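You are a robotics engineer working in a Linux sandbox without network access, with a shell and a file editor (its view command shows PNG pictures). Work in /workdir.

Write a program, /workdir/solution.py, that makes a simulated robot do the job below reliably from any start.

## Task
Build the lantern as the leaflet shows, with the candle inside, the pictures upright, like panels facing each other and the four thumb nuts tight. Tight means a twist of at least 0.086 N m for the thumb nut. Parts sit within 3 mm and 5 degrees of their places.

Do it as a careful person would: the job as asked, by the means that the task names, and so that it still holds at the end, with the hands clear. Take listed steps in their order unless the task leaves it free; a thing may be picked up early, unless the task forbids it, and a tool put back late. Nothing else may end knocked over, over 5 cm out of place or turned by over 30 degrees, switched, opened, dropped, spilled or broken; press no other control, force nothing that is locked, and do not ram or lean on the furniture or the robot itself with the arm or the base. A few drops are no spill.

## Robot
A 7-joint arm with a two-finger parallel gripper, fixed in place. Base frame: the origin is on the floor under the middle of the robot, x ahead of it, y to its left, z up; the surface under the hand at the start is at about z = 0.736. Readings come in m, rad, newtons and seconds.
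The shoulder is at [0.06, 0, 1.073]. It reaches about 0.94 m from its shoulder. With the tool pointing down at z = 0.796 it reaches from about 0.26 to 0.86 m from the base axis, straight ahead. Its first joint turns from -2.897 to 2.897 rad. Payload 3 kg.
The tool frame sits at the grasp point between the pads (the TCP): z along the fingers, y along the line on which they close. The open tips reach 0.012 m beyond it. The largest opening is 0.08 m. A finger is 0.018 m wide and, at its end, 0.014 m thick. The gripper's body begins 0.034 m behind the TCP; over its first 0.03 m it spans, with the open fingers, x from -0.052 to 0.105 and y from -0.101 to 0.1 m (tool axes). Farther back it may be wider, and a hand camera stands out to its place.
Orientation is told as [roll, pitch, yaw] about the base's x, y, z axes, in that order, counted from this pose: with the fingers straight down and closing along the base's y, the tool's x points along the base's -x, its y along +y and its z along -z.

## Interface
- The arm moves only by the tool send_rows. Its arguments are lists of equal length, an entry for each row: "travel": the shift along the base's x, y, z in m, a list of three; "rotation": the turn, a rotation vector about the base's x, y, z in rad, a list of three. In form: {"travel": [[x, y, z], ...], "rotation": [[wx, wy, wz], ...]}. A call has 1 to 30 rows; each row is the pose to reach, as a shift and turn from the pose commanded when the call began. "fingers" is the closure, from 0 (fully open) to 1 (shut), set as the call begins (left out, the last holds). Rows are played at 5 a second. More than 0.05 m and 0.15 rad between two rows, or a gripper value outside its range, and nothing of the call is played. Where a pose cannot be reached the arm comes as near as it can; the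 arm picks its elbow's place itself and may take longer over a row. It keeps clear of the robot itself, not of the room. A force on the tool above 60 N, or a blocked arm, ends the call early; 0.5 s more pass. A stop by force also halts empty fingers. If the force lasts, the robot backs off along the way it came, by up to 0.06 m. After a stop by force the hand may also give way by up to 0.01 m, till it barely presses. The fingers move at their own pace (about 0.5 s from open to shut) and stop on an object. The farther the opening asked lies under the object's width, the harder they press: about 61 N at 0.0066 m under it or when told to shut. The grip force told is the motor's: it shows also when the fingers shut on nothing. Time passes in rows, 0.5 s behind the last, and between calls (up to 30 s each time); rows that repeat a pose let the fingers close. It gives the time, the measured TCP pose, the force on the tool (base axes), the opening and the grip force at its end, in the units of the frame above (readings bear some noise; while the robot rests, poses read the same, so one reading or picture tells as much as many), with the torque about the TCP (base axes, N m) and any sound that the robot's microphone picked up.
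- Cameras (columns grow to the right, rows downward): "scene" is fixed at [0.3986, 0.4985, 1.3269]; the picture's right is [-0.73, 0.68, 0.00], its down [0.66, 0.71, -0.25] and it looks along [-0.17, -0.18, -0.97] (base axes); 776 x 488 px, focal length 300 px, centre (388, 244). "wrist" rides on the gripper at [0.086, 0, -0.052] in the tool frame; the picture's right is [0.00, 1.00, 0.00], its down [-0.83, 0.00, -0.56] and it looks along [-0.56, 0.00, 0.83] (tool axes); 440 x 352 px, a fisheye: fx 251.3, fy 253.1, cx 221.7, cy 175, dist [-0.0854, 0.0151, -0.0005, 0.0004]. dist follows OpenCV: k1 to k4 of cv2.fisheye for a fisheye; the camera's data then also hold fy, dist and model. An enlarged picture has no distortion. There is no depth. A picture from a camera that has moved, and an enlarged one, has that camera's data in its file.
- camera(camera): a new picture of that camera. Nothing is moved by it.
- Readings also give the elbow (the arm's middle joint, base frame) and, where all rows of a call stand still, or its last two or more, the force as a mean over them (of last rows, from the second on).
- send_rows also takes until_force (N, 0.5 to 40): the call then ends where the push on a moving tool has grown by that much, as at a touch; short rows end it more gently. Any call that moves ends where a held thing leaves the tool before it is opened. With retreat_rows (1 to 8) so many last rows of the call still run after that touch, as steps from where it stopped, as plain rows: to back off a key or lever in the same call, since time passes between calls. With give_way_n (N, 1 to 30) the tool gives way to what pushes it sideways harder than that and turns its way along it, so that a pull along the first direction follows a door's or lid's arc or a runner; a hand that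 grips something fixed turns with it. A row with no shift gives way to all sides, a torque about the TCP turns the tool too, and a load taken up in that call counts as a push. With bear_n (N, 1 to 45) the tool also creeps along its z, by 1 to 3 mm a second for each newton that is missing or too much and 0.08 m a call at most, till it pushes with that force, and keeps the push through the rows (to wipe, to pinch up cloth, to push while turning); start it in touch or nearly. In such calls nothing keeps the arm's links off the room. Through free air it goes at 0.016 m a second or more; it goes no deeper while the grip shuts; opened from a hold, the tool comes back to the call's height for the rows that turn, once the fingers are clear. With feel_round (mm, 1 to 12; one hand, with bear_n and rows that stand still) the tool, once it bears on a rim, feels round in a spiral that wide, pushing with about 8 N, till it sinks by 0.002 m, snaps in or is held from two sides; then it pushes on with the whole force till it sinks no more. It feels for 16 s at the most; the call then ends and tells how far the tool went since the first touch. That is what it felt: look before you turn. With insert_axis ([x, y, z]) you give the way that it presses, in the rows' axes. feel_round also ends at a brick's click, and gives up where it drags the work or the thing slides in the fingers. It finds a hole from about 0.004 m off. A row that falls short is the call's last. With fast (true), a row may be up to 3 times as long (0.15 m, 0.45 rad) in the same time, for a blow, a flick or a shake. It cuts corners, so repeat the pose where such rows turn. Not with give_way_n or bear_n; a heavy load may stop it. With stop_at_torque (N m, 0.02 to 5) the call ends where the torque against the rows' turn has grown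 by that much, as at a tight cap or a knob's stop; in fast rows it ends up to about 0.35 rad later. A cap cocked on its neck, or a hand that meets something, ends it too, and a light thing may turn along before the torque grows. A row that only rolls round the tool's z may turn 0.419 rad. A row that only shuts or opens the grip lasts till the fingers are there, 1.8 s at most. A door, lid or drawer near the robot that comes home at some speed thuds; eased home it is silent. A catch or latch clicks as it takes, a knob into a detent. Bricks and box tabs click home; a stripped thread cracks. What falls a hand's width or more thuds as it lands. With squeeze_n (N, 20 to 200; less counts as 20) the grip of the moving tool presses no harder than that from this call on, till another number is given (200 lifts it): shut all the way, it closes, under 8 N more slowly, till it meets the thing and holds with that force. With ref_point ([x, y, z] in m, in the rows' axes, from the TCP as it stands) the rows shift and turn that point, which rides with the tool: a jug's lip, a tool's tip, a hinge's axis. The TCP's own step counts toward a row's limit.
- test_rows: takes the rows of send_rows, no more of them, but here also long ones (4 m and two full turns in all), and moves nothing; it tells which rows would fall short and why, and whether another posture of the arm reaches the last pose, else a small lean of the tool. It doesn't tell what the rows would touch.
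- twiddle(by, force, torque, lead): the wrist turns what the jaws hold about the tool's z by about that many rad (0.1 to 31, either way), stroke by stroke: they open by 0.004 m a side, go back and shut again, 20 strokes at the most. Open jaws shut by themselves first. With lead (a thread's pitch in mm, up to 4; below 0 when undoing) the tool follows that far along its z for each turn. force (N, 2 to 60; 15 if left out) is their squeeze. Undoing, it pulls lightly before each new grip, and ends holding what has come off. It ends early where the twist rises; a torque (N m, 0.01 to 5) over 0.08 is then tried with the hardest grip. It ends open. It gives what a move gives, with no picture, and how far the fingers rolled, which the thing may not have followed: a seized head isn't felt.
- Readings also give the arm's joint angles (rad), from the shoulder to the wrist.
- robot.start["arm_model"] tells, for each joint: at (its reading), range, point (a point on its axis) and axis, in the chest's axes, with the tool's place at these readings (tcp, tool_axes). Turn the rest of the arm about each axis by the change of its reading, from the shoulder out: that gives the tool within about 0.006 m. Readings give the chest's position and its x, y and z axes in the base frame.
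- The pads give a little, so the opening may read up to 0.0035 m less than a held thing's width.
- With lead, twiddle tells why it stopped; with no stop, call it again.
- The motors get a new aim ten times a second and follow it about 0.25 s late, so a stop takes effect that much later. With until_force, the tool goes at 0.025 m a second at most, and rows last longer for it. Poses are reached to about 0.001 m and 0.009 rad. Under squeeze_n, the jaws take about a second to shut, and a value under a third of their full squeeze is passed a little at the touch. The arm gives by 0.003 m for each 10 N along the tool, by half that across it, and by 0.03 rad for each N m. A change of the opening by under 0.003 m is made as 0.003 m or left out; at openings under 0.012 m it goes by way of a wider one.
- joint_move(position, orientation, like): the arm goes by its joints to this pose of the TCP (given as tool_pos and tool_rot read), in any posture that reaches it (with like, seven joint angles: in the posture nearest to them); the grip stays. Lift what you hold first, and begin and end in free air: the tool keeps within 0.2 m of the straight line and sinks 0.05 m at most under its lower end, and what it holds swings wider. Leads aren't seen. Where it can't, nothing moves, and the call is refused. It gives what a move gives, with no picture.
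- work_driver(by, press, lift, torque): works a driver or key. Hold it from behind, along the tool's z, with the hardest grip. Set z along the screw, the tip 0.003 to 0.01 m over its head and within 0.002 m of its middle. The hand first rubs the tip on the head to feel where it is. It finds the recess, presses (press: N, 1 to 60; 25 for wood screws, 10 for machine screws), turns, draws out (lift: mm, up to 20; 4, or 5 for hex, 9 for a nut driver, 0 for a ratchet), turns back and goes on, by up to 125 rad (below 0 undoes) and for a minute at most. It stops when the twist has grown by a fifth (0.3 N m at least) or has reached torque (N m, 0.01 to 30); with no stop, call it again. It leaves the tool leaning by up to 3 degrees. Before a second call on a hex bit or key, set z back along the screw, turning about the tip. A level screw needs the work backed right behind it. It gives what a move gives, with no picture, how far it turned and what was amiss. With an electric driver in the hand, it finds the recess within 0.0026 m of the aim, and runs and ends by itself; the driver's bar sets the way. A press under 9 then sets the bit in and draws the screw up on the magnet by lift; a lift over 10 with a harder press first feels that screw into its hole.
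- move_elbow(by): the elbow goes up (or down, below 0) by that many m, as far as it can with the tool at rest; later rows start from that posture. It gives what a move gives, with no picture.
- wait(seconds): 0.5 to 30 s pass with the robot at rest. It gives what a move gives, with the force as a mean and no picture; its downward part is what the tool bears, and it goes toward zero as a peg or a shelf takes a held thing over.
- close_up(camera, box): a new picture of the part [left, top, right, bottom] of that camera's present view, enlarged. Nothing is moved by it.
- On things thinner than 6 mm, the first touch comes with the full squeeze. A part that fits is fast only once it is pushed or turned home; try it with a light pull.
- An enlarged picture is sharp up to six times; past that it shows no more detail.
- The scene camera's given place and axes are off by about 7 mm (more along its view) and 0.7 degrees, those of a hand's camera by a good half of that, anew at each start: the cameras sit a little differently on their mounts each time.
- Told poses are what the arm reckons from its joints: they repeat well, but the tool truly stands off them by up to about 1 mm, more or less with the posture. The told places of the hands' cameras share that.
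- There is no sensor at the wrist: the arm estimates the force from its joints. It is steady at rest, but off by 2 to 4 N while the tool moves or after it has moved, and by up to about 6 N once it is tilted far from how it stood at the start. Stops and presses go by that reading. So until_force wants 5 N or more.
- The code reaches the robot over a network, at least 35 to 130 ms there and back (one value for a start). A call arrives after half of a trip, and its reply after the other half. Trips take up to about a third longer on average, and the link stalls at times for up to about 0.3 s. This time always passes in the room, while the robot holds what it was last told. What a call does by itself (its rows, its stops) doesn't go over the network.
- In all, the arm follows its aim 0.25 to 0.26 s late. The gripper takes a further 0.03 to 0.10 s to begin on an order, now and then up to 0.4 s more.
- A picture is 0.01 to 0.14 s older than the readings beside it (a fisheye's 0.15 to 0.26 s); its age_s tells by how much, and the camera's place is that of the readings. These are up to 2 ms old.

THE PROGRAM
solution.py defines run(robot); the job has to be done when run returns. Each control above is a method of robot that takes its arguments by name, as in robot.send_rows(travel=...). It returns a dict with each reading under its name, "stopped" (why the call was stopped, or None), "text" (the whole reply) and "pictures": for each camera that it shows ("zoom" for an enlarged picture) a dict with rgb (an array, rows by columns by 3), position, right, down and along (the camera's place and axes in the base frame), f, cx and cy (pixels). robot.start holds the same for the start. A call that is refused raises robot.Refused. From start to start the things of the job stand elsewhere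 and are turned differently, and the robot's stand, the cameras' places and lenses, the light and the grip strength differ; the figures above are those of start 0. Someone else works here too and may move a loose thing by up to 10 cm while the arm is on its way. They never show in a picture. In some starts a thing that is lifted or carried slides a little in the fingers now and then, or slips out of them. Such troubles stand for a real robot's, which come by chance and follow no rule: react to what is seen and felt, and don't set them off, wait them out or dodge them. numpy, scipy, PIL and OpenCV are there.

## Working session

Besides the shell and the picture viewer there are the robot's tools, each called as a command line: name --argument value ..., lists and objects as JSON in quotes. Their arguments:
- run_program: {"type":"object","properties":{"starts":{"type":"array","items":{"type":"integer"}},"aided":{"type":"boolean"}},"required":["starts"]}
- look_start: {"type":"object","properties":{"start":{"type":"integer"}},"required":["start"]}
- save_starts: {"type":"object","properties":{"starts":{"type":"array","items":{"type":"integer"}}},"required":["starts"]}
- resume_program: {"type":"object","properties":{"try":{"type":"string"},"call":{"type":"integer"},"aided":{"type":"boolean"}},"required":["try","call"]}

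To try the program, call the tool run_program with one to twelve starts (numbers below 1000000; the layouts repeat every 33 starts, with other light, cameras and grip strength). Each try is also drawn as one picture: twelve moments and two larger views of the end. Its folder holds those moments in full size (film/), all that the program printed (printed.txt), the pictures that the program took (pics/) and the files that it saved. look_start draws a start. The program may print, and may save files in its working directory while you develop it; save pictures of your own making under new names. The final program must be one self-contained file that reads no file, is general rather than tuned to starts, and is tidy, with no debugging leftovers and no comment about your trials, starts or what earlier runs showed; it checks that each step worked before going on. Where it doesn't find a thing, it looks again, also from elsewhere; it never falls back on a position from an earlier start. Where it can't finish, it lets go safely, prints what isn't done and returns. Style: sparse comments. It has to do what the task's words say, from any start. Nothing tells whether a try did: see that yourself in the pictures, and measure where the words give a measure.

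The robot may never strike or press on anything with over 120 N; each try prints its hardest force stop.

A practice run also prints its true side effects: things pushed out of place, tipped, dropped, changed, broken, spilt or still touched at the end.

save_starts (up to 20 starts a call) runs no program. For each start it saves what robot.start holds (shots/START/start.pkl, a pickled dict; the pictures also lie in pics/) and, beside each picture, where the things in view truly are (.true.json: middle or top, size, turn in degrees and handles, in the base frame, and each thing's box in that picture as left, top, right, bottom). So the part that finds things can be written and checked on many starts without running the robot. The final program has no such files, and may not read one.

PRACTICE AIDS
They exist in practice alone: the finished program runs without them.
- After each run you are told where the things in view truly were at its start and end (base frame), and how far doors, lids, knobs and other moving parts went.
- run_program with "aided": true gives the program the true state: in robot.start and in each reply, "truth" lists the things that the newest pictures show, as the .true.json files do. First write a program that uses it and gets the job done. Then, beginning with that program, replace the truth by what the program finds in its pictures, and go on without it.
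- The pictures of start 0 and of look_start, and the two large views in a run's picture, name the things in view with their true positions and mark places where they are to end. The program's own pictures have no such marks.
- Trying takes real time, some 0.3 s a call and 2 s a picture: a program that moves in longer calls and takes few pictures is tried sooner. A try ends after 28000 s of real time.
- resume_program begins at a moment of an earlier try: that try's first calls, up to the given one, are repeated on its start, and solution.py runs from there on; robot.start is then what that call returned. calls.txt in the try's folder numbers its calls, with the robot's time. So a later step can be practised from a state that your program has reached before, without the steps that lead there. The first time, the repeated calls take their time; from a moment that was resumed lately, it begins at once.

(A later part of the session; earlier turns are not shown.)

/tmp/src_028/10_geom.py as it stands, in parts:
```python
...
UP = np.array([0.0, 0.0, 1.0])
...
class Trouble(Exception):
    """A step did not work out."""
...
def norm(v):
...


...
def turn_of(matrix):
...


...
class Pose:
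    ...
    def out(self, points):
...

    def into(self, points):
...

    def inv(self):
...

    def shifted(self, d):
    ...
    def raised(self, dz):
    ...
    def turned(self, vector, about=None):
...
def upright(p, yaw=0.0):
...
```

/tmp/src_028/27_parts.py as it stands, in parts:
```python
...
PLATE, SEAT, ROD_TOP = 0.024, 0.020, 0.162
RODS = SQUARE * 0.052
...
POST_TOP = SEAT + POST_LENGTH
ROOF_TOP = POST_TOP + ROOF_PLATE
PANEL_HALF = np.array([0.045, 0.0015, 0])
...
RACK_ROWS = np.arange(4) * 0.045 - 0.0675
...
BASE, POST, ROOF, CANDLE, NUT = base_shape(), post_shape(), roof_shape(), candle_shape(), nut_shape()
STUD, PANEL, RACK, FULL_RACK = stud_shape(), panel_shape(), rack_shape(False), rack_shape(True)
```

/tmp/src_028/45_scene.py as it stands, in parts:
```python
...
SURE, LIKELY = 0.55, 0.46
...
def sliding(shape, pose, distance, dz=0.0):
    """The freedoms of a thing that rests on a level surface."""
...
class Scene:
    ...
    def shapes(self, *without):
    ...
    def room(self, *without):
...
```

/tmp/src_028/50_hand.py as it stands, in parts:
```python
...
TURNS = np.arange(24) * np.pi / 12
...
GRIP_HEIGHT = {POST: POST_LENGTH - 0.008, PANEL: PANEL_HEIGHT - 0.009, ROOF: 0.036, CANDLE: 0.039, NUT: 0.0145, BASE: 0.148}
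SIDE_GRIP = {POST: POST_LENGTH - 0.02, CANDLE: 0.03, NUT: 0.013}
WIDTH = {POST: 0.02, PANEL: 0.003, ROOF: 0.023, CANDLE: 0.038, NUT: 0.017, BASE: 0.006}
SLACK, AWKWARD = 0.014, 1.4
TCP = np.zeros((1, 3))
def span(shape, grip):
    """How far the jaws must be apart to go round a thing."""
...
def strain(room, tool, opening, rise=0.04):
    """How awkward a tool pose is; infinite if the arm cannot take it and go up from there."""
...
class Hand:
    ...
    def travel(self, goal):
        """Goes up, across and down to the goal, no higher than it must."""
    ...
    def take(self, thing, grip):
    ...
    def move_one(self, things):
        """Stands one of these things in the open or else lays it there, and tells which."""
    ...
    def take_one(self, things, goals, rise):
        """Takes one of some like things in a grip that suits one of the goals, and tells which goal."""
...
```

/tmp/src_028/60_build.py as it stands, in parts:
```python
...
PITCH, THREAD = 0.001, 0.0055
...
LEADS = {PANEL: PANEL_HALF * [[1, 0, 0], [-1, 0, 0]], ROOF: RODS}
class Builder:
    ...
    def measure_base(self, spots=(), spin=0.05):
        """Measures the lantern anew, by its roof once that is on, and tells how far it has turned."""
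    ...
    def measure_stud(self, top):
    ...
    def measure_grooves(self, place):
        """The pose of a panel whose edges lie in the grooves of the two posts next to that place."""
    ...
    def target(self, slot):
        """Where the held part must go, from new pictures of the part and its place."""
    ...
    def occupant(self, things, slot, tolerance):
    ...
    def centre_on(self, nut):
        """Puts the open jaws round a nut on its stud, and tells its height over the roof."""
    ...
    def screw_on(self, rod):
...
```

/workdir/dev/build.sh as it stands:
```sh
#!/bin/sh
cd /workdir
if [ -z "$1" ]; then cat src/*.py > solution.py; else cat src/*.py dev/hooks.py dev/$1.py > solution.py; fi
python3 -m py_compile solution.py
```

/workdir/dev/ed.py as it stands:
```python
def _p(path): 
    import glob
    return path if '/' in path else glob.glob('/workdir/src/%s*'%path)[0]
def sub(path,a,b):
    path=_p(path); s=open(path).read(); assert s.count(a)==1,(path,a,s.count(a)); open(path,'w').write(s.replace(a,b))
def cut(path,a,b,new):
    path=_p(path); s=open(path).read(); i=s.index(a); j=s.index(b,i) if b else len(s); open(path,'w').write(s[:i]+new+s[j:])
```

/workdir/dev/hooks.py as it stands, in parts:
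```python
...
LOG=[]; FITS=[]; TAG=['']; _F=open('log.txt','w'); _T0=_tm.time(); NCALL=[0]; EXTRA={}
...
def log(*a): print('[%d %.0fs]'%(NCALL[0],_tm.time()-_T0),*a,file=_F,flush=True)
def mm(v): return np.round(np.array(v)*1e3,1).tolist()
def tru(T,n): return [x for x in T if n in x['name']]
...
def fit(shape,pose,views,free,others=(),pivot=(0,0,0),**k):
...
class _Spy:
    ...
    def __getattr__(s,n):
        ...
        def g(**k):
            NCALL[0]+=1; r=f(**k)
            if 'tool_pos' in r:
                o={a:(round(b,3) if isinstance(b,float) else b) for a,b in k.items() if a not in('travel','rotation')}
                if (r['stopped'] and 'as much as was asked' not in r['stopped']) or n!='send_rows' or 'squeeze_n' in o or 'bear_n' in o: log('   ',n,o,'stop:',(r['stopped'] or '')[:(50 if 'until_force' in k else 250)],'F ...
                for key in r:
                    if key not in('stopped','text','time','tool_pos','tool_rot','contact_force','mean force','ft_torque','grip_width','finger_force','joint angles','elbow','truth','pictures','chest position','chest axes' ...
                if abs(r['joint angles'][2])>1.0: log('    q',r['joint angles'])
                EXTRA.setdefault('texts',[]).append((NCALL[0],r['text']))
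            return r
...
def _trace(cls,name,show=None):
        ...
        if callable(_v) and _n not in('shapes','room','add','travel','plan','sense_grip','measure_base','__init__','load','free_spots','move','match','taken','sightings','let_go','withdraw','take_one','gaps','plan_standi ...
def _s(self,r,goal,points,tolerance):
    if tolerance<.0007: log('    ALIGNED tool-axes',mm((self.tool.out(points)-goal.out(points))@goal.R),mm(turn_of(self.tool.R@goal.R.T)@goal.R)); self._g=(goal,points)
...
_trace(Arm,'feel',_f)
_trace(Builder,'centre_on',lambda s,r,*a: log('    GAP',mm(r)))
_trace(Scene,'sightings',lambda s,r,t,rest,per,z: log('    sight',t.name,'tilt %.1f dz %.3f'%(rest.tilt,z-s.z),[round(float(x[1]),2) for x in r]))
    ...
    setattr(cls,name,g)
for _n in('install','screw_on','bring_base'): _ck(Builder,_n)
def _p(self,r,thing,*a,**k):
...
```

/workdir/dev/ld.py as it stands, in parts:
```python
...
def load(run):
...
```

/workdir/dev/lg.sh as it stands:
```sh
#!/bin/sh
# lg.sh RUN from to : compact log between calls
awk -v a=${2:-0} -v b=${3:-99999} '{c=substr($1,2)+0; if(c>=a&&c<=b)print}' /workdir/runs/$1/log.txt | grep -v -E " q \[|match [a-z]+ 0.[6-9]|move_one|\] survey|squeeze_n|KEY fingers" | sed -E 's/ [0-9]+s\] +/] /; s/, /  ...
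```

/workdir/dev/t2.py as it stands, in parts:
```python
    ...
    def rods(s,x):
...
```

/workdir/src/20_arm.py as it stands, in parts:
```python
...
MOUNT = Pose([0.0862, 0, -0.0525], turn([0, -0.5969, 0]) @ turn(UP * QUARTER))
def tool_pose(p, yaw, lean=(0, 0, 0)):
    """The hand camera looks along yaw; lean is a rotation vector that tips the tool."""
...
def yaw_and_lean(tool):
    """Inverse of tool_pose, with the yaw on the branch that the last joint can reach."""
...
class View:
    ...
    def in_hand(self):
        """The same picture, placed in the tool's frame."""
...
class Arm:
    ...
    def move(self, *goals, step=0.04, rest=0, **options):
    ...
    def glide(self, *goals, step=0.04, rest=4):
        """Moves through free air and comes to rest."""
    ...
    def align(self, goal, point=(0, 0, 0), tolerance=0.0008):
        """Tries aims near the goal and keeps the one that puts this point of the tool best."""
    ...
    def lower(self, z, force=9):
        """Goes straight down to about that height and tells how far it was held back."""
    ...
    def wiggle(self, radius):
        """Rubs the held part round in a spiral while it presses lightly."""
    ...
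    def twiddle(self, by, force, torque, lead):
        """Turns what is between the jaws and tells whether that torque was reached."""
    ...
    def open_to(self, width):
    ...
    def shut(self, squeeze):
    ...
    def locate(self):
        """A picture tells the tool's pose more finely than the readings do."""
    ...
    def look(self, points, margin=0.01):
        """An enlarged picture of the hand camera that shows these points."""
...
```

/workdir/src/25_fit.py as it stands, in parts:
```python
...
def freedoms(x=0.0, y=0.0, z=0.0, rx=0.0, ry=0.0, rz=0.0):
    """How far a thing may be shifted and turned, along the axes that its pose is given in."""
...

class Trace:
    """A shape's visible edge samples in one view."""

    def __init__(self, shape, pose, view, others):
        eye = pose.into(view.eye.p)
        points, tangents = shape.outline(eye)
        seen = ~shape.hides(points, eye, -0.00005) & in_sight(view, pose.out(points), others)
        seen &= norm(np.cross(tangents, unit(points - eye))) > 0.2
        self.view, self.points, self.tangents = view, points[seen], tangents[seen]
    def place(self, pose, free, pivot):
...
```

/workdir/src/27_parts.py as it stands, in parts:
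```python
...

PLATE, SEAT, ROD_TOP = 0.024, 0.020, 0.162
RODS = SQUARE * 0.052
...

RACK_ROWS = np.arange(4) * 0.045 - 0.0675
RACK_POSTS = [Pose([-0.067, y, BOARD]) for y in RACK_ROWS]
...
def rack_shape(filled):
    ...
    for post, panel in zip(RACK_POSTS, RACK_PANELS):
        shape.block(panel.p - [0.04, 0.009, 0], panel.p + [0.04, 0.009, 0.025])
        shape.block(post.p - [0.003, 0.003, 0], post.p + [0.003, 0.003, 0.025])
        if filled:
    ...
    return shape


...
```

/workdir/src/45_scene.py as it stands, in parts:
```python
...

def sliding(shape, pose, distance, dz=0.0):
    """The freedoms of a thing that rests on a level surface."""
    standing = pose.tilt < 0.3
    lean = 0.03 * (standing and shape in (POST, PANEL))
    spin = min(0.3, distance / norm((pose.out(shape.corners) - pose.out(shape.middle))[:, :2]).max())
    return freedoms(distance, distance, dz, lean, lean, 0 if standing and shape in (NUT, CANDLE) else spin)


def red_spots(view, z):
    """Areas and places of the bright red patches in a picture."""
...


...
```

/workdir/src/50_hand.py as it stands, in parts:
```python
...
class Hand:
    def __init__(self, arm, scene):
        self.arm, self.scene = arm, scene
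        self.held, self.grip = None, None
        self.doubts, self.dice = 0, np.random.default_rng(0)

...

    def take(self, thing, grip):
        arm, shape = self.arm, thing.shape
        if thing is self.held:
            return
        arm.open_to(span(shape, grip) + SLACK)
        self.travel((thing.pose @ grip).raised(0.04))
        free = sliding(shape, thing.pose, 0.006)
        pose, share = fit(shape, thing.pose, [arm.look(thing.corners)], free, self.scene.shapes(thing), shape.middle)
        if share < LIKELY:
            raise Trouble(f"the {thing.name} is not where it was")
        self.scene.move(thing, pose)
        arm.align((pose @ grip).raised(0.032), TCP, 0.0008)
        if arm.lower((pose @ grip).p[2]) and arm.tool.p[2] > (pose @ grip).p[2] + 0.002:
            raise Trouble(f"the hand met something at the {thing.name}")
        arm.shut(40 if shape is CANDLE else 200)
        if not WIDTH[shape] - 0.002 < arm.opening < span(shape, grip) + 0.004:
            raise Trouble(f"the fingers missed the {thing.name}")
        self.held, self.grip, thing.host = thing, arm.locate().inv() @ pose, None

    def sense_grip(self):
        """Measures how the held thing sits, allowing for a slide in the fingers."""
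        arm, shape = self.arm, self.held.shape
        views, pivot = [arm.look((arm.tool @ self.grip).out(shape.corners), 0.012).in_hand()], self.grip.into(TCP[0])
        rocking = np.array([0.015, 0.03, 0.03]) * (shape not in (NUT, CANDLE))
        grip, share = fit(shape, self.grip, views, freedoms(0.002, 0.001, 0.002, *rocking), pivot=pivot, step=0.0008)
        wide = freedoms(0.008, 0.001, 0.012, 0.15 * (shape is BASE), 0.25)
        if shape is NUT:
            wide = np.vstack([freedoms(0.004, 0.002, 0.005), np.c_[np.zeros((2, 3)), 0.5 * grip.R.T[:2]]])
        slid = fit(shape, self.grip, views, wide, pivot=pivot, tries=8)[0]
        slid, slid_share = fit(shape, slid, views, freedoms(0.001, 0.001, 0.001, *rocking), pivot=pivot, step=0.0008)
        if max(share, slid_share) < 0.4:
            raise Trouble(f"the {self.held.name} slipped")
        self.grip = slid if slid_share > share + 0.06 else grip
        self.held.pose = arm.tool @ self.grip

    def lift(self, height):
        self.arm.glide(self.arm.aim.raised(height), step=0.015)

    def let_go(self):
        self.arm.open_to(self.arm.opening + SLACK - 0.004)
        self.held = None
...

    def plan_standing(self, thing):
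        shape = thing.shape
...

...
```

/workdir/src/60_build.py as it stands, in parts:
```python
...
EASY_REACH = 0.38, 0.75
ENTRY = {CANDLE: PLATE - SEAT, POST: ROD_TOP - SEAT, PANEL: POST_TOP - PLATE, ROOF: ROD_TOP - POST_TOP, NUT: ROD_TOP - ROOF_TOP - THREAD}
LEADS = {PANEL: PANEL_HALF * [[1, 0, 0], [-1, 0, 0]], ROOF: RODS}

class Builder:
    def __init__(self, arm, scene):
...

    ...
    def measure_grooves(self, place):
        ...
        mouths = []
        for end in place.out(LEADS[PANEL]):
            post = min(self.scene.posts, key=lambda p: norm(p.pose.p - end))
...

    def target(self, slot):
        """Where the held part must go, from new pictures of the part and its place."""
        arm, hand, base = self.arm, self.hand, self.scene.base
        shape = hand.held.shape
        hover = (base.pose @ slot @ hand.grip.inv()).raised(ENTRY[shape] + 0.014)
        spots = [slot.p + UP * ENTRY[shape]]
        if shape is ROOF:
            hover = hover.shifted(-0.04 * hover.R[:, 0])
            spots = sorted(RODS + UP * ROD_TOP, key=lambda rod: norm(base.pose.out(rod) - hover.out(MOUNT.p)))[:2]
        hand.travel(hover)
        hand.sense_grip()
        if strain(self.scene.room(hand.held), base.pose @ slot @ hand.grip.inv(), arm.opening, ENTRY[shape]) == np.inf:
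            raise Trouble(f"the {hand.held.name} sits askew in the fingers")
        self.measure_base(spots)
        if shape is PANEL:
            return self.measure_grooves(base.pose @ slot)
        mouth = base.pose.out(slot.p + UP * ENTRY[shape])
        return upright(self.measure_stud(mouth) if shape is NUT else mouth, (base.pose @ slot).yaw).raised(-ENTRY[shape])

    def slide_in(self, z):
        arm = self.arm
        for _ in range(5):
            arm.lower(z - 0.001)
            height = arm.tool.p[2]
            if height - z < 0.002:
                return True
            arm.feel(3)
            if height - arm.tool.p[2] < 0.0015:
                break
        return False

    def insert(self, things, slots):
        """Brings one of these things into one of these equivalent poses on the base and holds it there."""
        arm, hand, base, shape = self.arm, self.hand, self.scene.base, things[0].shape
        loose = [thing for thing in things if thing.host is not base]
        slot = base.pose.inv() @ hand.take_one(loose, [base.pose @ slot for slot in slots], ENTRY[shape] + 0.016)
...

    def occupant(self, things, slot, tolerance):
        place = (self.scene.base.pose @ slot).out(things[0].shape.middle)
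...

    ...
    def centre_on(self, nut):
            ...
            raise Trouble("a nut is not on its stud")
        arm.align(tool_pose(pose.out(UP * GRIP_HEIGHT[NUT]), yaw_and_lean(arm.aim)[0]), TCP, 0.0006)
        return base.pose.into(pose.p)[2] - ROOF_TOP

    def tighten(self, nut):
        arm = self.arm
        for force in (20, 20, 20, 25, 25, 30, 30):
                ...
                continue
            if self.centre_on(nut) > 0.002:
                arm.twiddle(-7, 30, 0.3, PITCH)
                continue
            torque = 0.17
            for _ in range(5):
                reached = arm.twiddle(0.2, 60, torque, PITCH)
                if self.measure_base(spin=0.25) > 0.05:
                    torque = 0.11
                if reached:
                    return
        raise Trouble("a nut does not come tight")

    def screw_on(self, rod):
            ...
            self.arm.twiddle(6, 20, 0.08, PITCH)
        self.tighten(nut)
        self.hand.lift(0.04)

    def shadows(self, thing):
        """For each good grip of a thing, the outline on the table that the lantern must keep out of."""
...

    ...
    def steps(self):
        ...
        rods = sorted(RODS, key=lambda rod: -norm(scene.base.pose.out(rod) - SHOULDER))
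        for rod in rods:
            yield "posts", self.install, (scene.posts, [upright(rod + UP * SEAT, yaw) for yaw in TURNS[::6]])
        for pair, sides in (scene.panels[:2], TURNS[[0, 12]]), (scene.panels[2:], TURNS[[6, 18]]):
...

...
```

```bash
cd /workdir && dev/lg.sh 028_start21 215 330 | head -120
```

```text
[218] fit#41 take POST 0.97 [-0.1 0.1 0] [-2.9 -3.7 8.5]
[221] LOWER False 0.2 [-0.4 -0.5 -0.6]
[225] fit#42 sense_grip POST 0.94 [0.3 0.5 -0.3] [-0.9 4.4 -0.9]
[225] fit#44 sense_grip POST 0.91 [0.1 0 -0.1] [-0.5 -0.8 0.2]
[227] fit#45 measure_base BASE 0.74 [-0.2 0 -0.1] [1.1 -0.2 5.0]
[237] ALIGNED tool-axes [[-0.3 0.2 0.3]] [3.2 -2.2 3.7]
[238] LOWER False 1.3 [1.3 0.6 3.5]
[241] fit#46 install POST 0.93 [0.4 0.3 0] [0 0 -6.3]
[241] install
[241] plan panel tilt 0.03/0.00 clear 0.008/0.022
[241] take panel
[244] fit#47 take PANEL 0.95 [-0.1 0.3 -0.2] [3.5 -9.5 1.3]
[247] LOWER False 0.2 [0.3 -0.5 0.6]
[252] fit#48 sense_grip PANEL 0.90 [0.1 0.3 -0.2] [-4.5 -4.0 1.2]
[252] fit#50 sense_grip PANEL 0.88 [2.6 -0.3 -3.5] [-4.2 -17.3 1.6]
[254] fit#51 measure_base BASE 0.87 [0.1 -0.3 0.1] [1.2 -0.3 -1.0]
[255] fit#52 measure_grooves POST 0.97 [-0.3 -0.2 0] [0 0 -5.8]
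[256] fit#53 measure_grooves POST 0.88 [-0.4 0 0] [0 0 1.2]
[258] ALIGNED tool-axes [[0.3 0.1 0.8] [0.3 0.1 0.4]] [-4.3 4.1 -0.4]
[259] LOWER False 1.3 [-0.6 -0.1 1.1]
[262] fit#54 install PANEL 0.87 [0.1 0.1 0] [0 0 -0.5]
[262] install
[262] plan panel tilt 0.03/0.00 clear 0.004/0.022
[262] take panel
[266] move_elbow {'by': 0.2} stop:  F [1.7 -2.6 1.0] w 0.017 
[266] KEY out of reach approached as far as the arm can row 1
[267] fit#55 take PANEL 0.98 [0.7 -0.5 -0.1] [1.5 -17.2 -0.3]
[270] LOWER False -0.1 [0.1 -1.5 1.8]
[274] fit#56 sense_grip PANEL 0.84 [0.9 0 -0.4] [-6.4 0.6 0.5]
[274] fit#58 sense_grip PANEL 0.82 [0 -0.1 -0] [-2.8 -0.1 0.8]
[276] fit#59 measure_base BASE 0.80 [-0.1 0.7 -0.2] [-2.3 -0.6 0.5]
[277] fit#60 measure_grooves POST 0.98 [0 -0.5 0] [0 0 -4.7]
[278] fit#61 measure_grooves POST 0.91 [-0.1 0.3 -0] [0 0 -6.3]
[280] ALIGNED tool-axes [[-0.1 0.1 0.9] [-0.1 0.1 1.0]] [-0.2 -0.1 0.1]
[281] LOWER False 1.4 [2.3 0.2 1.5]
[284] fit#62 install PANEL 0.90 [0.3 -0.7 0] [0 0 1.0]
[284] install
[284] plan panel tilt 0.03/0.00 clear 0.034/0.022
[284] take panel
[287] fit#63 take PANEL 0.94 [0.6 0.6 0] [3.8 -25.3 -2.8]
[292] LOWER False -0.3 [1.6 -1.0 2.6]
[296] fit#64 sense_grip PANEL 0.82 [2.3 -0.1 -1.7] [-4.0 23.8 -2.3]
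[296] fit#66 sense_grip PANEL 0.82 [-0.4 0 -0.1] [-4.0 4.7 -2.3]
[298] fit#67 measure_base BASE 0.79 [-0.3 -0.4 0.3] [-0.3 0.2 1.2]
[299] fit#68 measure_grooves POST 0.96 [0.2 -0.3 0] [0 0 6.8]
[300] fit#69 measure_grooves POST 0.87 [0.2 0 0] [0 0 -0.8]
[314] ALIGNED tool-axes [[-1.1 0.2 -0.2] [-1.1 0.3 0]] [-0.5 -2.5 1.7]
[315] LOWER True 122.2 [0 0 2.2]
[316] send_rows {'bear_n': 8 'feel_round': 3 } stop:  F [0 -2.1 8.6] w 0.003 
[316] KEY the tool went since the first touch [-0.0007 0.0001 -0.0029]
[317] FELT [[-2.2 1.3 6.9] [-2.2 -0.6 8.9]]
[318] LOWER True 119.2 [-0.3 -0.6 2.6]
[319] send_rows {'bear_n': 8 'feel_round': 3 } stop:  F [1.8 -0.4 -0.1] w 0.003 
[319] KEY the tool went since the first touch [0.0013 -0.0024 -0.0812]
[320] FELT [[10 -2.3 92.1] [9.4 -7.0 84.7]]
[321] LOWER False 3.1 [-0.5 -0.2 6.2]
[322] send_rows {'bear_n': 8 'feel_round': 3 } stop:  F [-0.9 -1.1 8.1] w 0.003 
[322] KEY the tool went since the first touch [0.0027 0.0006 -0.0005]
[323] FELT [[8.0 -1.8 127.5] [7.4 -5.9 120]]
[328] fit#70 sense_grip PANEL 0.78 [2.1 -0.1 -0.8] [-0.1 -15.4 -2.9]
[328] fit#72 sense_grip PANEL 0.88 [1.4 -0.2 -2.0] [-3.0 -8.2 0.6]
[330] fit#73 measure_base BASE 0.35 [6.0 5.3 -3.1] [-1.9 -3.0 -57.6]
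[330] TROUBLE install the base is not where it was
[330] recover
```

```bash
cd /workdir && dev/lg.sh 028_start5 40 330 | grep -E "install|LOWER|FELT|ALIGN|feel" | cut -c1-130 | head -90
```

```text
[40] install
[46] LOWER False -0.8 [1.3 -0.3 2.1]
[54] ALIGNED tool-axes [[-0.2 -0.3 0.2]] [0.2 -4.3 -3.7]
[55] LOWER False 1.6 [-0.3 1.2 2.5]
[58] fit#6 install CANDLE 0.70 [0.5 0.8 0] [0 0 -5.7]
[58] install
[64] LOWER False -0.3 [-0.2 2.5 0.4]
[72] ALIGNED tool-axes [[0.3 -0.2 0.3]] [1.8 1.4 -4.8]
[73] LOWER False 0.9 [0.3 0.3 4.8]
[76] fit#12 install POST 0.95 [0.4 0.3 0] [0 0 6.8]
[76] install
[82] LOWER False 0 [-0.8 0.3 0.7]
[102] ALIGNED tool-axes [[0.9 -0.6 -0]] [7.4 3.2 2.8]
[103] LOWER True 133.2 [-0.3 0.5 1.4]
[104] send_rows {'bear_n': 8 'feel_round': 3 } stop:  F [-0.6 0.7 1.2] w 0.02 
[105] FELT [[-1.1 -0.6 94.7]]
[106] LOWER False 1.0 [1.2 0.4 5.2]
[109] fit#18 install POST 0.95 [-0.8 1.0 0] [0 0 8.8]
[109] install
[115] LOWER False -0.3 [-0.9 0.6 0.1]
[135] ALIGNED tool-axes [[-0.2 0.1 -0.1]] [-2.9 1.7 -1.6]
[136] LOWER False 0.7 [0.7 -0.3 4.2]
[139] fit#24 install POST 0.95 [0.3 -0.7 0] [0 0 1.5]
[139] install
[145] LOWER False -0.2 [0.7 1.2 0.8]
[156] ALIGNED tool-axes [[-0.2 0.1 0.1]] [-3.3 3.6 -3.7]
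[157] LOWER False 1.3 [0.3 1.5 4.8]
[160] fit#30 install POST 0.93 [0.3 0.3 0] [0 0 3.5]
[160] install
[167] LOWER False -0.4 [0 0 2.4]
[178] ALIGNED tool-axes [[-0.1 0.2 0.1] [-0.1 0.1 0.5]] [-3.6 5.0 1.2]
[179] LOWER False 0.8 [-0.4 0.1 2.0]
[182] fit#38 install PANEL 0.98 [0.3 0 0] [0 0 -1.0]
[182] install
[189] LOWER False 0.2 [0.5 1.1 3.0]
[211] ALIGNED tool-axes [[0.2 0.7 0.4] [0.2 0.8 0.5]] [-3.1 1.3 -1.7]
[212] LOWER False 1.1 [-1.2 -0.1 2.9]
[215] fit#46 install PANEL 0.97 [0.5 -0.4 0] [0 0 -2.0]
[215] install
[221] LOWER False -0.4 [0.1 -0.7 1.6]
[244] ALIGNED tool-axes [[-0.4 0.1 0.4] [-0.4 0.1 0.2]] [-4.5 -2.3 0.9]
[245] LOWER False 2.3 [-1.8 -1.4 6.1]
[248] fit#54 install PANEL 0.97 [0.1 0.9 0] [0 0 -8.4]
[248] install
[254] LOWER False -0.1 [0.5 1.0 2.5]
[277] ALIGNED tool-axes [[0 -0.2 -0.3] [0 -0.4 -0.2]] [1.3 0.6 2.6]
[278] LOWER False 1.0 [-0.8 1.1 3.2]
[281] fit#62 install PANEL 0.93 [0.6 -0.6 -0] [0 0 -2.8]
[281] install
[287] LOWER False -0.7 [-1.3 0.2 1.6]
[296] ALIGNED tool-axes [[-0.1 0.3 -0.1] [0.1 0.3 -0.2] [0.1 0.1 -0.2] [-0.1 0.1 -0]] [-1.7 -0.1 -1.8]
[297] LOWER False 0.5 [-1.7 0.8 3.5]
[300] fit#68 install ROOF 0.75 [0 0.2 0] [0 0 1.2]
[307] LOWER False 0.3 [0.4 -1.3 2.8]
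[316] LOWER False 0.7 [-0.2 1.1 4.6]
[325] LOWER False -0.3 [-1.3 0.1 2.7]
```

```bash
cd /workdir && cat > /tmp/e.py <<'EOF'
from ed import *
sub('25','''class Trace:''','''def turning(axes, angle):
    return np.c_[0 * axes, angle * axes]


class Trace:''')
cut('45','def sliding(','def red_spots','''def sliding(shape, pose, distance, dz=0.0):
    """The freedoms of a thing that rests on a level surface."""
    standing = pose.tilt < 0.3
    hinges = pose.R.T[:{POST: 2, PANEL: 1}.get(shape, 0) * standing]
    spin = min(0.3, distance / norm((pose.out(shape.corners) - pose.out(shape.middle))[:, :2]).max())
    return np.vstack([freedoms(distance, distance, dz, rz=0 if standing and shape in (NUT, CANDLE) else spin), turning(hinges, 0.03)])


''')
sub('50','''        self.held, self.grip = None, None
''','''        self.held, self.grip, self.origin = None, None, None
''')
cut('50','    def take(self','    def plan_standing','''    def take(self, thing, grip):
        arm, shape = self.arm, thing.shape
        if thing is self.held:
            return
        arm.open_to(span(shape, grip) + SLACK)
        over, views = (thing.pose @ grip).raised(0.04), []
        sideways = min((over.raised(0.01).turned(UP * yaw) for yaw in (1.2, -1.2)), key=effort)
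        for tool in [sideways] * (shape is PANEL) + [over]:
            self.travel(tool)
            views.append(arm.look(thing.corners))
        pose, share = fit(shape, thing.pose, views, sliding(shape, thing.pose, 0.006), self.scene.shapes(thing), shape.middle)
        if share < LIKELY:
            raise Trouble(f"the {thing.name} is not where it was")
        self.scene.move(thing, pose)
        arm.align((pose @ grip).raised(0.032))
        if arm.lower((pose @ grip).p[2]) > 0.002:
            raise Trouble(f"the hand met something at the {thing.name}")
        arm.shut(40 if shape is CANDLE else 200)
        if not WIDTH[shape] - 0.002 < arm.opening < span(shape, grip) + 0.004:
            raise Trouble(f"the fingers missed the {thing.name}")
        self.held, self.grip, self.origin, thing.host = thing, arm.locate().inv() @ pose, pose, None

    def sense_grip(self):
        """Measures how the held thing sits, allowing for a slide in the fingers."""
        arm, shape = self.arm, self.held.shape
        views, pivot = [arm.look((arm.tool @ self.grip).out(shape.corners), 0.012).in_hand()], self.grip.into(TCP[0])
        rocking = np.array([0.015, 0.004 if shape is PANEL else 0.03, 0.03]) * (shape not in (NUT, CANDLE))
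        play = 0.0007 if shape is PANEL else 0.002
        grip, share = fit(shape, self.grip, views, freedoms(play, 0.001, play, *rocking), pivot=pivot, step=0.0008)
        wide = freedoms(0.008, 0.001, 0.012, 0.15 * (shape is BASE), 0.25)
        if shape is NUT:
            wide = np.vstack([freedoms(0.004, 0.002, 0.005), turning(grip.R.T[:2], 0.5)])
        slid = fit(shape, grip, views, wide, pivot=pivot, tries=8)[0]
        slid, slid_share = fit(shape, slid, views, freedoms(0.001, 0.001, 0.001, *rocking), pivot=pivot, step=0.0008)
        if max(share, slid_share) < 0.4:
            raise Trouble(f"the {self.held.name} slipped")
        self.grip = slid if slid_share > share + (0.13 if shape is PANEL else 0.06) else grip
        self.held.pose = arm.tool @ self.grip

    def lift(self, height):
        self.arm.glide(self.arm.aim.raised(height), step=0.015)

    def let_go(self):
        self.arm.open_to(self.arm.opening + SLACK - 0.004)
        self.held = None

    def slide_in(self, goal, gates):
        """Lowers the held part to its goal, past each height where it can catch, and tells how far it stays short."""
        arm, tool = self.arm, goal @ self.grip.inv()
        arm.align(tool.raised(gates[0] + 0.005), self.grip.p, 0.0005)
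        for height, limit in [(gate - 0.0022, 0.001) for gate in gates] + [(-0.0005, 0.0028)]:
            radii = [0.0035, 0.0025, 0.0015]
            while arm.lower(tool.p[2] + height) > limit:
                if not radii:
                    return arm.tool.p[2] - tool.p[2]
                arm.wiggle(radii.pop())
        return 0

    def set_down(self, goal):
        arm, thing = self.arm, self.held
        self.travel((goal @ self.grip.inv()).raised(0.02))
        if arm.tool.out(MOUNT.p)[2] > goal.p[2] + 0.02:
            self.sense_grip()
        tool = goal @ self.grip.inv()
        arm.glide(tool.raised(0.01))
        arm.lower(tool.p[2] - 0.001, 15)
        self.let_go()
        thing.pose = goal
        self.lift(0.04)

    def put_away(self):
        """Frees the hand: a panel goes back into the rack, anything else onto the table."""
        thing = self.held
        if thing.shape is PANEL:
            slot = upright(self.origin.out(UP * SLOT / 2), self.origin.yaw).raised(-SLOT / 2)
            self.travel((slot @ self.grip.inv()).raised(SLOT + 0.02))
            if self.slide_in(slot, [SLOT]) > SLOT / 2:
                raise Trouble("the panel does not go into the rack")
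            self.let_go()
            thing.pose, thing.host = self.origin, self.scene.rack
            self.lift(0.04)
        elif thing.shape not in SIDE_GRIP or not self.move_one([thing]):
            self.set_down(self.origin)

''')
sub('27','RACK_ROWS = np.arange(4) * 0.045 - 0.0675','SLOT, RACK_ROWS = 0.025, np.arange(4) * 0.045 - 0.0675')
sub('27','[0.04, 0.009, 0.025]','[0.04, 0.009, SLOT]')
sub('27','[0.003, 0.003, 0.025]','[0.003, 0.003, SLOT]')
cut('60','ENTRY = {','class Builder','''GATES = {CANDLE: [PLATE - SEAT], POST: [ROD_TOP - SEAT, STUD_FOOT - SEAT, PLATE - SEAT], PANEL: [POST_TOP - PLATE],
         ROOF: [ROD_TOP - POST_TOP, STUD_FOOT - POST_TOP], NUT: [ROD_TOP - ROOF_TOP - THREAD]}


''')
sub('27','PLATE, SEAT, ROD_TOP = 0.024, 0.020, 0.162','PLATE, SEAT, STUD_FOOT, ROD_TOP = 0.024, 0.020, 0.153, 0.162')
sub('60','place.out(LEADS[PANEL])','place.out(PANEL_HALF * [[1, 0, 0], [-1, 0, 0]])')
cut('60','    def target(','    def occupant','''    def target(self, slot):
        """Where the held part must go, from new pictures of the part and its place."""
        arm, hand, base = self.arm, self.hand, self.scene.base
        shape = hand.held.shape
        entry = GATES[shape][0]
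        hover, spots = (base.pose @ slot @ hand.grip.inv()).raised(entry + 0.014), [slot.p + UP * entry]
        if shape is ROOF:
            hover = hover.shifted(-0.04 * hover.R[:, 0])
            spots = sorted(RODS + UP * ROD_TOP, key=lambda rod: norm(base.pose.out(rod) - hover.out(MOUNT.p)))[:2]
        hand.travel(hover)
        hand.sense_grip()
        self.measure_base(spots)
        if shape is PANEL:
            return self.measure_grooves(base.pose @ slot)
        mouth = base.pose.out(slot.p + UP * entry)
        return upright(self.measure_stud(mouth) if shape is NUT else mouth, (base.pose @ slot).yaw).raised(-entry)

    def insert(self, things, slots):
        """Brings one of these things into one of these equivalent poses on the base and holds it there."""
        arm, hand, base, gates = self.arm, self.hand, self.scene.base, GATES[things[0].shape]
        loose = [thing for thing in things if thing.host is not base]
        slot = base.pose.inv() @ hand.take_one(loose, [base.pose @ slot for slot in slots], gates[0] + 0.016)
        for _ in range(3):
            goal = self.target(slot)
            if strain(self.scene.room(hand.held), goal @ hand.grip.inv(), arm.opening, gates[0]) == np.inf:
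                break
            short = hand.slide_in(goal, gates)
            if not short:
                hand.held.pose = base.pose @ slot
                return hand.held
            hand.lift(gates[0] + 0.014 - short)
        hand.put_away()
        raise Trouble(f"a {things[0].name} does not go in")

''')
sub('60','''        arm.align(tool_pose(pose.out(UP * GRIP_HEIGHT[NUT]), yaw_and_lean(arm.aim)[0]), TCP, 0.0006)
''','''        self.scene.move(base, base.pose.shifted((pose.p - nut.pose.p) * [1, 1, 0]))
        arm.align(tool_pose(pose.out(UP * GRIP_HEIGHT[NUT]), yaw_and_lean(arm.aim)[0]), tolerance=0.0006)
''')
sub('60','''            torque = 0.17
            for _ in range(5):
                reached = arm.twiddle(0.2, 60, torque, PITCH)
                if self.measure_base(spin=0.25) > 0.05:
                    torque = 0.11
                if reached:
                    return
        raise Trouble("a nut does not come tight")
''','''            return
        raise Trouble("a nut does not run down")

    def tighten(self, rod):
        nut, torque = self.occupant(self.scene.nuts, upright(rod + UP * ROOF_TOP), 0.008), 0.17
        if not nut or self.centre_on(nut) > 0.002:
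            nut = self.screw_on(rod)
        for _ in range(8):
            reached = self.arm.twiddle(0.2, 60, torque, PITCH)
            if self.measure_base(spin=0.25) > 0.05:
                torque = 0.11
            if reached:
                return self.hand.lift(0.04)
        raise Trouble("a nut does not come tight")
''')
sub('60','''    def tighten(self, nut):
''','''    def run_down(self, nut):
''')
sub('60','''            if self.centre_on(nut) > 0.002:
                arm.twiddle(-7, 30, 0.3, PITCH)
                continue
            return
''','''            if self.centre_on(nut) < 0.002:
                return
            arm.twiddle(-7, 30, 0.3, PITCH)
''')
sub('60','''        self.tighten(nut)
        self.hand.lift(0.04)
''','''        self.run_down(nut)
''')
sub('60','''            nut = self.screw_on(rod)''','''            self.screw_on(rod)''')
sub('60','''        for rod in rods:
            yield "nuts", self.screw_on, (rod,)''','''        for rod in rods + rods[:3]:
            yield "nuts", self.tighten, (rod,)''')
cut('dev/hooks.py','def _s(self,r,goal','_trace(Builder,\'centre_on\'','''def _s(self,r,goal,point=(0,0,0),tolerance=1):
    if tolerance<.0007: log('    ALIGNED tool-axes',mm((self.tool.out(point)-goal.out(point))@goal.R),mm(turn_of(self.tool.R@goal.R.T)@goal.R)); self._g=(goal,point)
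_trace(Arm,'align',_s)
def _m(self,r,z,*g,**k): log('    LOWER short %.1f at %.1f'%(r*1e3,(self.tool.p[2]-z)*1e3),self.reply['contact_force'])
_trace(Arm,'lower',_m)
def _f(self,r,*g,**k):
    if hasattr(self,'_g'): goal,points=self._g; log('    WIGGLED',g,mm((self.tool.out(points)-goal.out(points))@goal.R))
_trace(Arm,'wiggle',_f)
def _sg(self,r,*a):
    t=self.held; T=tru(TRUTH[0],t.name)
    if not T: return
    x=min(T,key=lambda x:norm(t.middle-x['centre']))
    log('    GRIP',t.name,'mid',mm(self.grip.out(t.shape.middle)),'true-est',mm((x['centre']-t.middle)@self.arm.tool.R))
_trace(Hand,'sense_grip',_sg)
''')
sub('dev/hooks.py',"NCALL[0]+=1; r=f(**k)\n","NCALL[0]+=1; r=f(**k)\n            if r.get('truth'): TRUTH[0]=r['truth']; EXTRA.setdefault('truths',[]).append((NCALL[0],r['truth']))\n")
sub('dev/hooks.py',"LOG=[];","TRUTH=[[]]; LOG=[];")
sub('dev/hooks.py',"('install','screw_on','bring_base')","('install','tighten','bring_base')")
EOF
PYTHONPATH=dev python3 /tmp/e.py && dev/build.sh e0 && ls scenes shots && python3 -c "
import json,glob
d=json.load(open(glob.glob('shots/0/pics/*scene*.true.json')[0])); print(str(d)[:1500])"
```

```text
scenes:
0.pkl
1.pkl
13.pkl
16.pkl
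20.pkl
21.pkl
25.pkl
26.pkl
3.pkl
30.pkl
5.pkl
9.pkl

shots:
0
1
10
11
12
13
14
15
16
17
18
19
2
20
21
22
23
24
25
26
27
28
29
3
30
31
32
33
34
35
4
5
6
7
8
9
{'time_s': 0.0, 'things': [{'name': 'lantern base', 'centre': [0.467, 0.509, 0.817], 'size': [0.14, 0.14, 0.162], 'yaw': -11.0, 'tilt': 0, 'foot_top_z': [0.736, 0.898], 'box': [291, 298, 413, 429]}, {'name': 'battery candle', 'centre': [0.613, 0.524, 0.769], 'size': [0.038, 0.038, 0.066], 'yaw': 157.0, 'tilt': 0, 'foot_top_z': [0.736, 0.802], 'box': [280, 407, 312, 442]}, {'name': 'lantern roof', 'centre': [0.266, 0.473, 0.758], 'size': [0.14, 0.14, 0.045], 'yaw': -8.0, 'tilt': 0, 'foot_top_z': [0.736, 0.781], 'box': [375, 216, 476, 315]}, {'name': 'grooved post', 'centre': [0.207, 0.604, 0.806], 'size': [0.02, 0.02, 0.125], 'yaw': -8.0, 'tilt': 0, 'foot_top_z': [0.744, 0.869], 'box': [489, 277, 535, 301]}, {'name': 'red lantern panel', 'centre': [0.309, 0.589, 0.804], 'size': [0.09, 0.003, 0.12], 'yaw': -8.0, 'tilt': 2, 'foot_top_z': [0.744, 0.864], 'box': [433, 307, 493, 344]}, {'name': 'grooved post', 'centre': [0.213, 0.649, 0.806], 'size': [0.02, 0.02, 0.125], 'yaw': -8.0, 'tilt': 0, 'foot_top_z': [0.744, 0.869], 'box': [504, 302, 556, 322]}, {'name': 'cream lantern panel', 'centre': [0.315, 0.633, 0.804], 'size': [0.09, 0.003, 0.12], 'yaw': -8.0, 'tilt': 2, 'foot_top_z': [0.744, 0.864], 'box': [448, 332, 513, 372]}, {'name': 'grooved post', 'centre': [0.219, 0.693, 0.806], 'size': [0.02, 0.02, 0.125], 'yaw': -8.0, 'tilt': 0, 'foot_top_z': [0.744, 0.869], 'box': [520, 327, 578, 349]}, {'name': 'red lantern panel', 'centre': [0.321, 0.678, 0.804], 'size': [0.09, 0.003, 0.
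```

```bash
cd /workdir && cat > /tmp/e.py <<'EOF'
from ed import *
cut('60','    def tighten(self, rod)','    def shadows','''    def tighten(self):
        torque = 0.17
        for _ in range(8):
            reached = self.arm.twiddle(0.2, 60, torque, PITCH)
            if self.measure_base(spin=0.25) > 0.05:
                torque = 0.11
            if reached:
                return
        raise Trouble("a nut does not come tight")

    def screw_on(self, rod):
        nuts, slots = self.scene.nuts, [upright(rod + UP * (ROOF_TOP + THREAD), yaw) for yaw in TURNS]
        nut = self.occupant(nuts, slots[0], 0.008) or self.insert(nuts, slots)
        nut.host = self.scene.base
        if self.hand.held:
            self.hand.held = None
            self.arm.twiddle(6, 20, 0.08, PITCH)
        self.run_down(nut)
        self.tighten()
        self.hand.lift(0.04)

''')
sub('60','''yield "nuts", self.tighten, (rod,)''','''yield "nuts", self.screw_on, (rod,)''')
sub('dev/hooks.py',"('install','tighten','bring_base')","('install','screw_on','bring_base')")
EOF
PYTHONPATH=dev python3 /tmp/e.py && dev/build.sh e0 && cd dev && timeout 300 python3 t11.py 5 | tail -8; cat e5.py; ls ../runs/028_start21 | head -40
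```

```text
def main(robot):
    a=Arm(robot); rng=np.random.default_rng(int(robot.start['tool_pos'][0]*1e4)); R=[]; EXTRA['R']=R
    az=bearing(a.tool.p-SHOULDER)-1.9*np.sign(bearing(a.tool.p-SHOULDER)+1e-3)
    az=bearing(a.tool.p-SHOULDER)
    home=tool_pose((SHOULDER+.55*heading(az))*[1,1,0]+UP*1.03,az+.785); a.glide(a.aim.at_height(1.03),home)
    for k in range(700):
        r=rng.uniform(.25,.9); z=rng.choice([.75,.9]); tilt=rng.uniform(0,.9 if z<.8 else 1.6)*(k%6>0); d=rng.uniform(-np.pi,np.pi)
        g=tool_pose((SHOULDER+r*heading(az))*[1,1,0]+UP*z,rng.uniform(-np.pi,np.pi),-tilt*heading(az+d+QUARTER))
        w,e,roll,bend=posture(g)
        if norm(w-SHOULDER)>.73: continue
        ps=between(home,g,.04); ps=ps[::len(ps)//28+1]+[g]
        try: t=robot._r.test_rows(**a.rows(ps))['text']
        except Exception as x: t='REF'+str(x)
        R.append((r,z,tilt,d,g.p,g.R,t))
    log(robot.start['arm_model'])
calls.txt
ck107.pkl
ck137.pkl
ck167.pkl
ck189.pkl
ck212.pkl
ck241.pkl
ck262.pkl
ck284.pkl
ck357.pkl
ck41.pkl
ck456.pkl
ck519.pkl
ck576.pkl
ck75.pkl
film
film.png
log.pkl
log.txt
pics
printed.txt
solution.pyTraceback (most recent call last):
  File "/workdir/dev/t11.py", line 36, in <module>
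    t=time.time(); o,im=dry(ck(f'/workdir/scenes/{s}.pkl')); print(s,round(time.time()-t),o); ims.append(im)
                        ~~~^^^^^^^^^^^^^^^^^^^^^^^^^^^^^^^^
  File "/workdir/dev/t11.py", line 28, in dry
    s=sc.base.pose.inv()@h.take_one([t for t in args[0] if t.host is not sc.base],[sc.base.pose@q for q in args[1]],ENTRY[args[0][0].shape]+.016); t=h.held; tool=sc.base.pose@s@h.grip.inv(); h.travel(tool.raised(ENTRY[t.shape]+.014))
                                                                                                                    ^^^^^
NameError: name 'ENTRY' is not defined
```

```bash
cd /workdir && sed -i 's/ENTRY\[args\[0\]\[0\].shape\]/GATES[args[0][0].shape][0]/; s/ENTRY\[t.shape\]/GATES[t.shape][0]/' dev/t11.py
```

```text
(no output)
```

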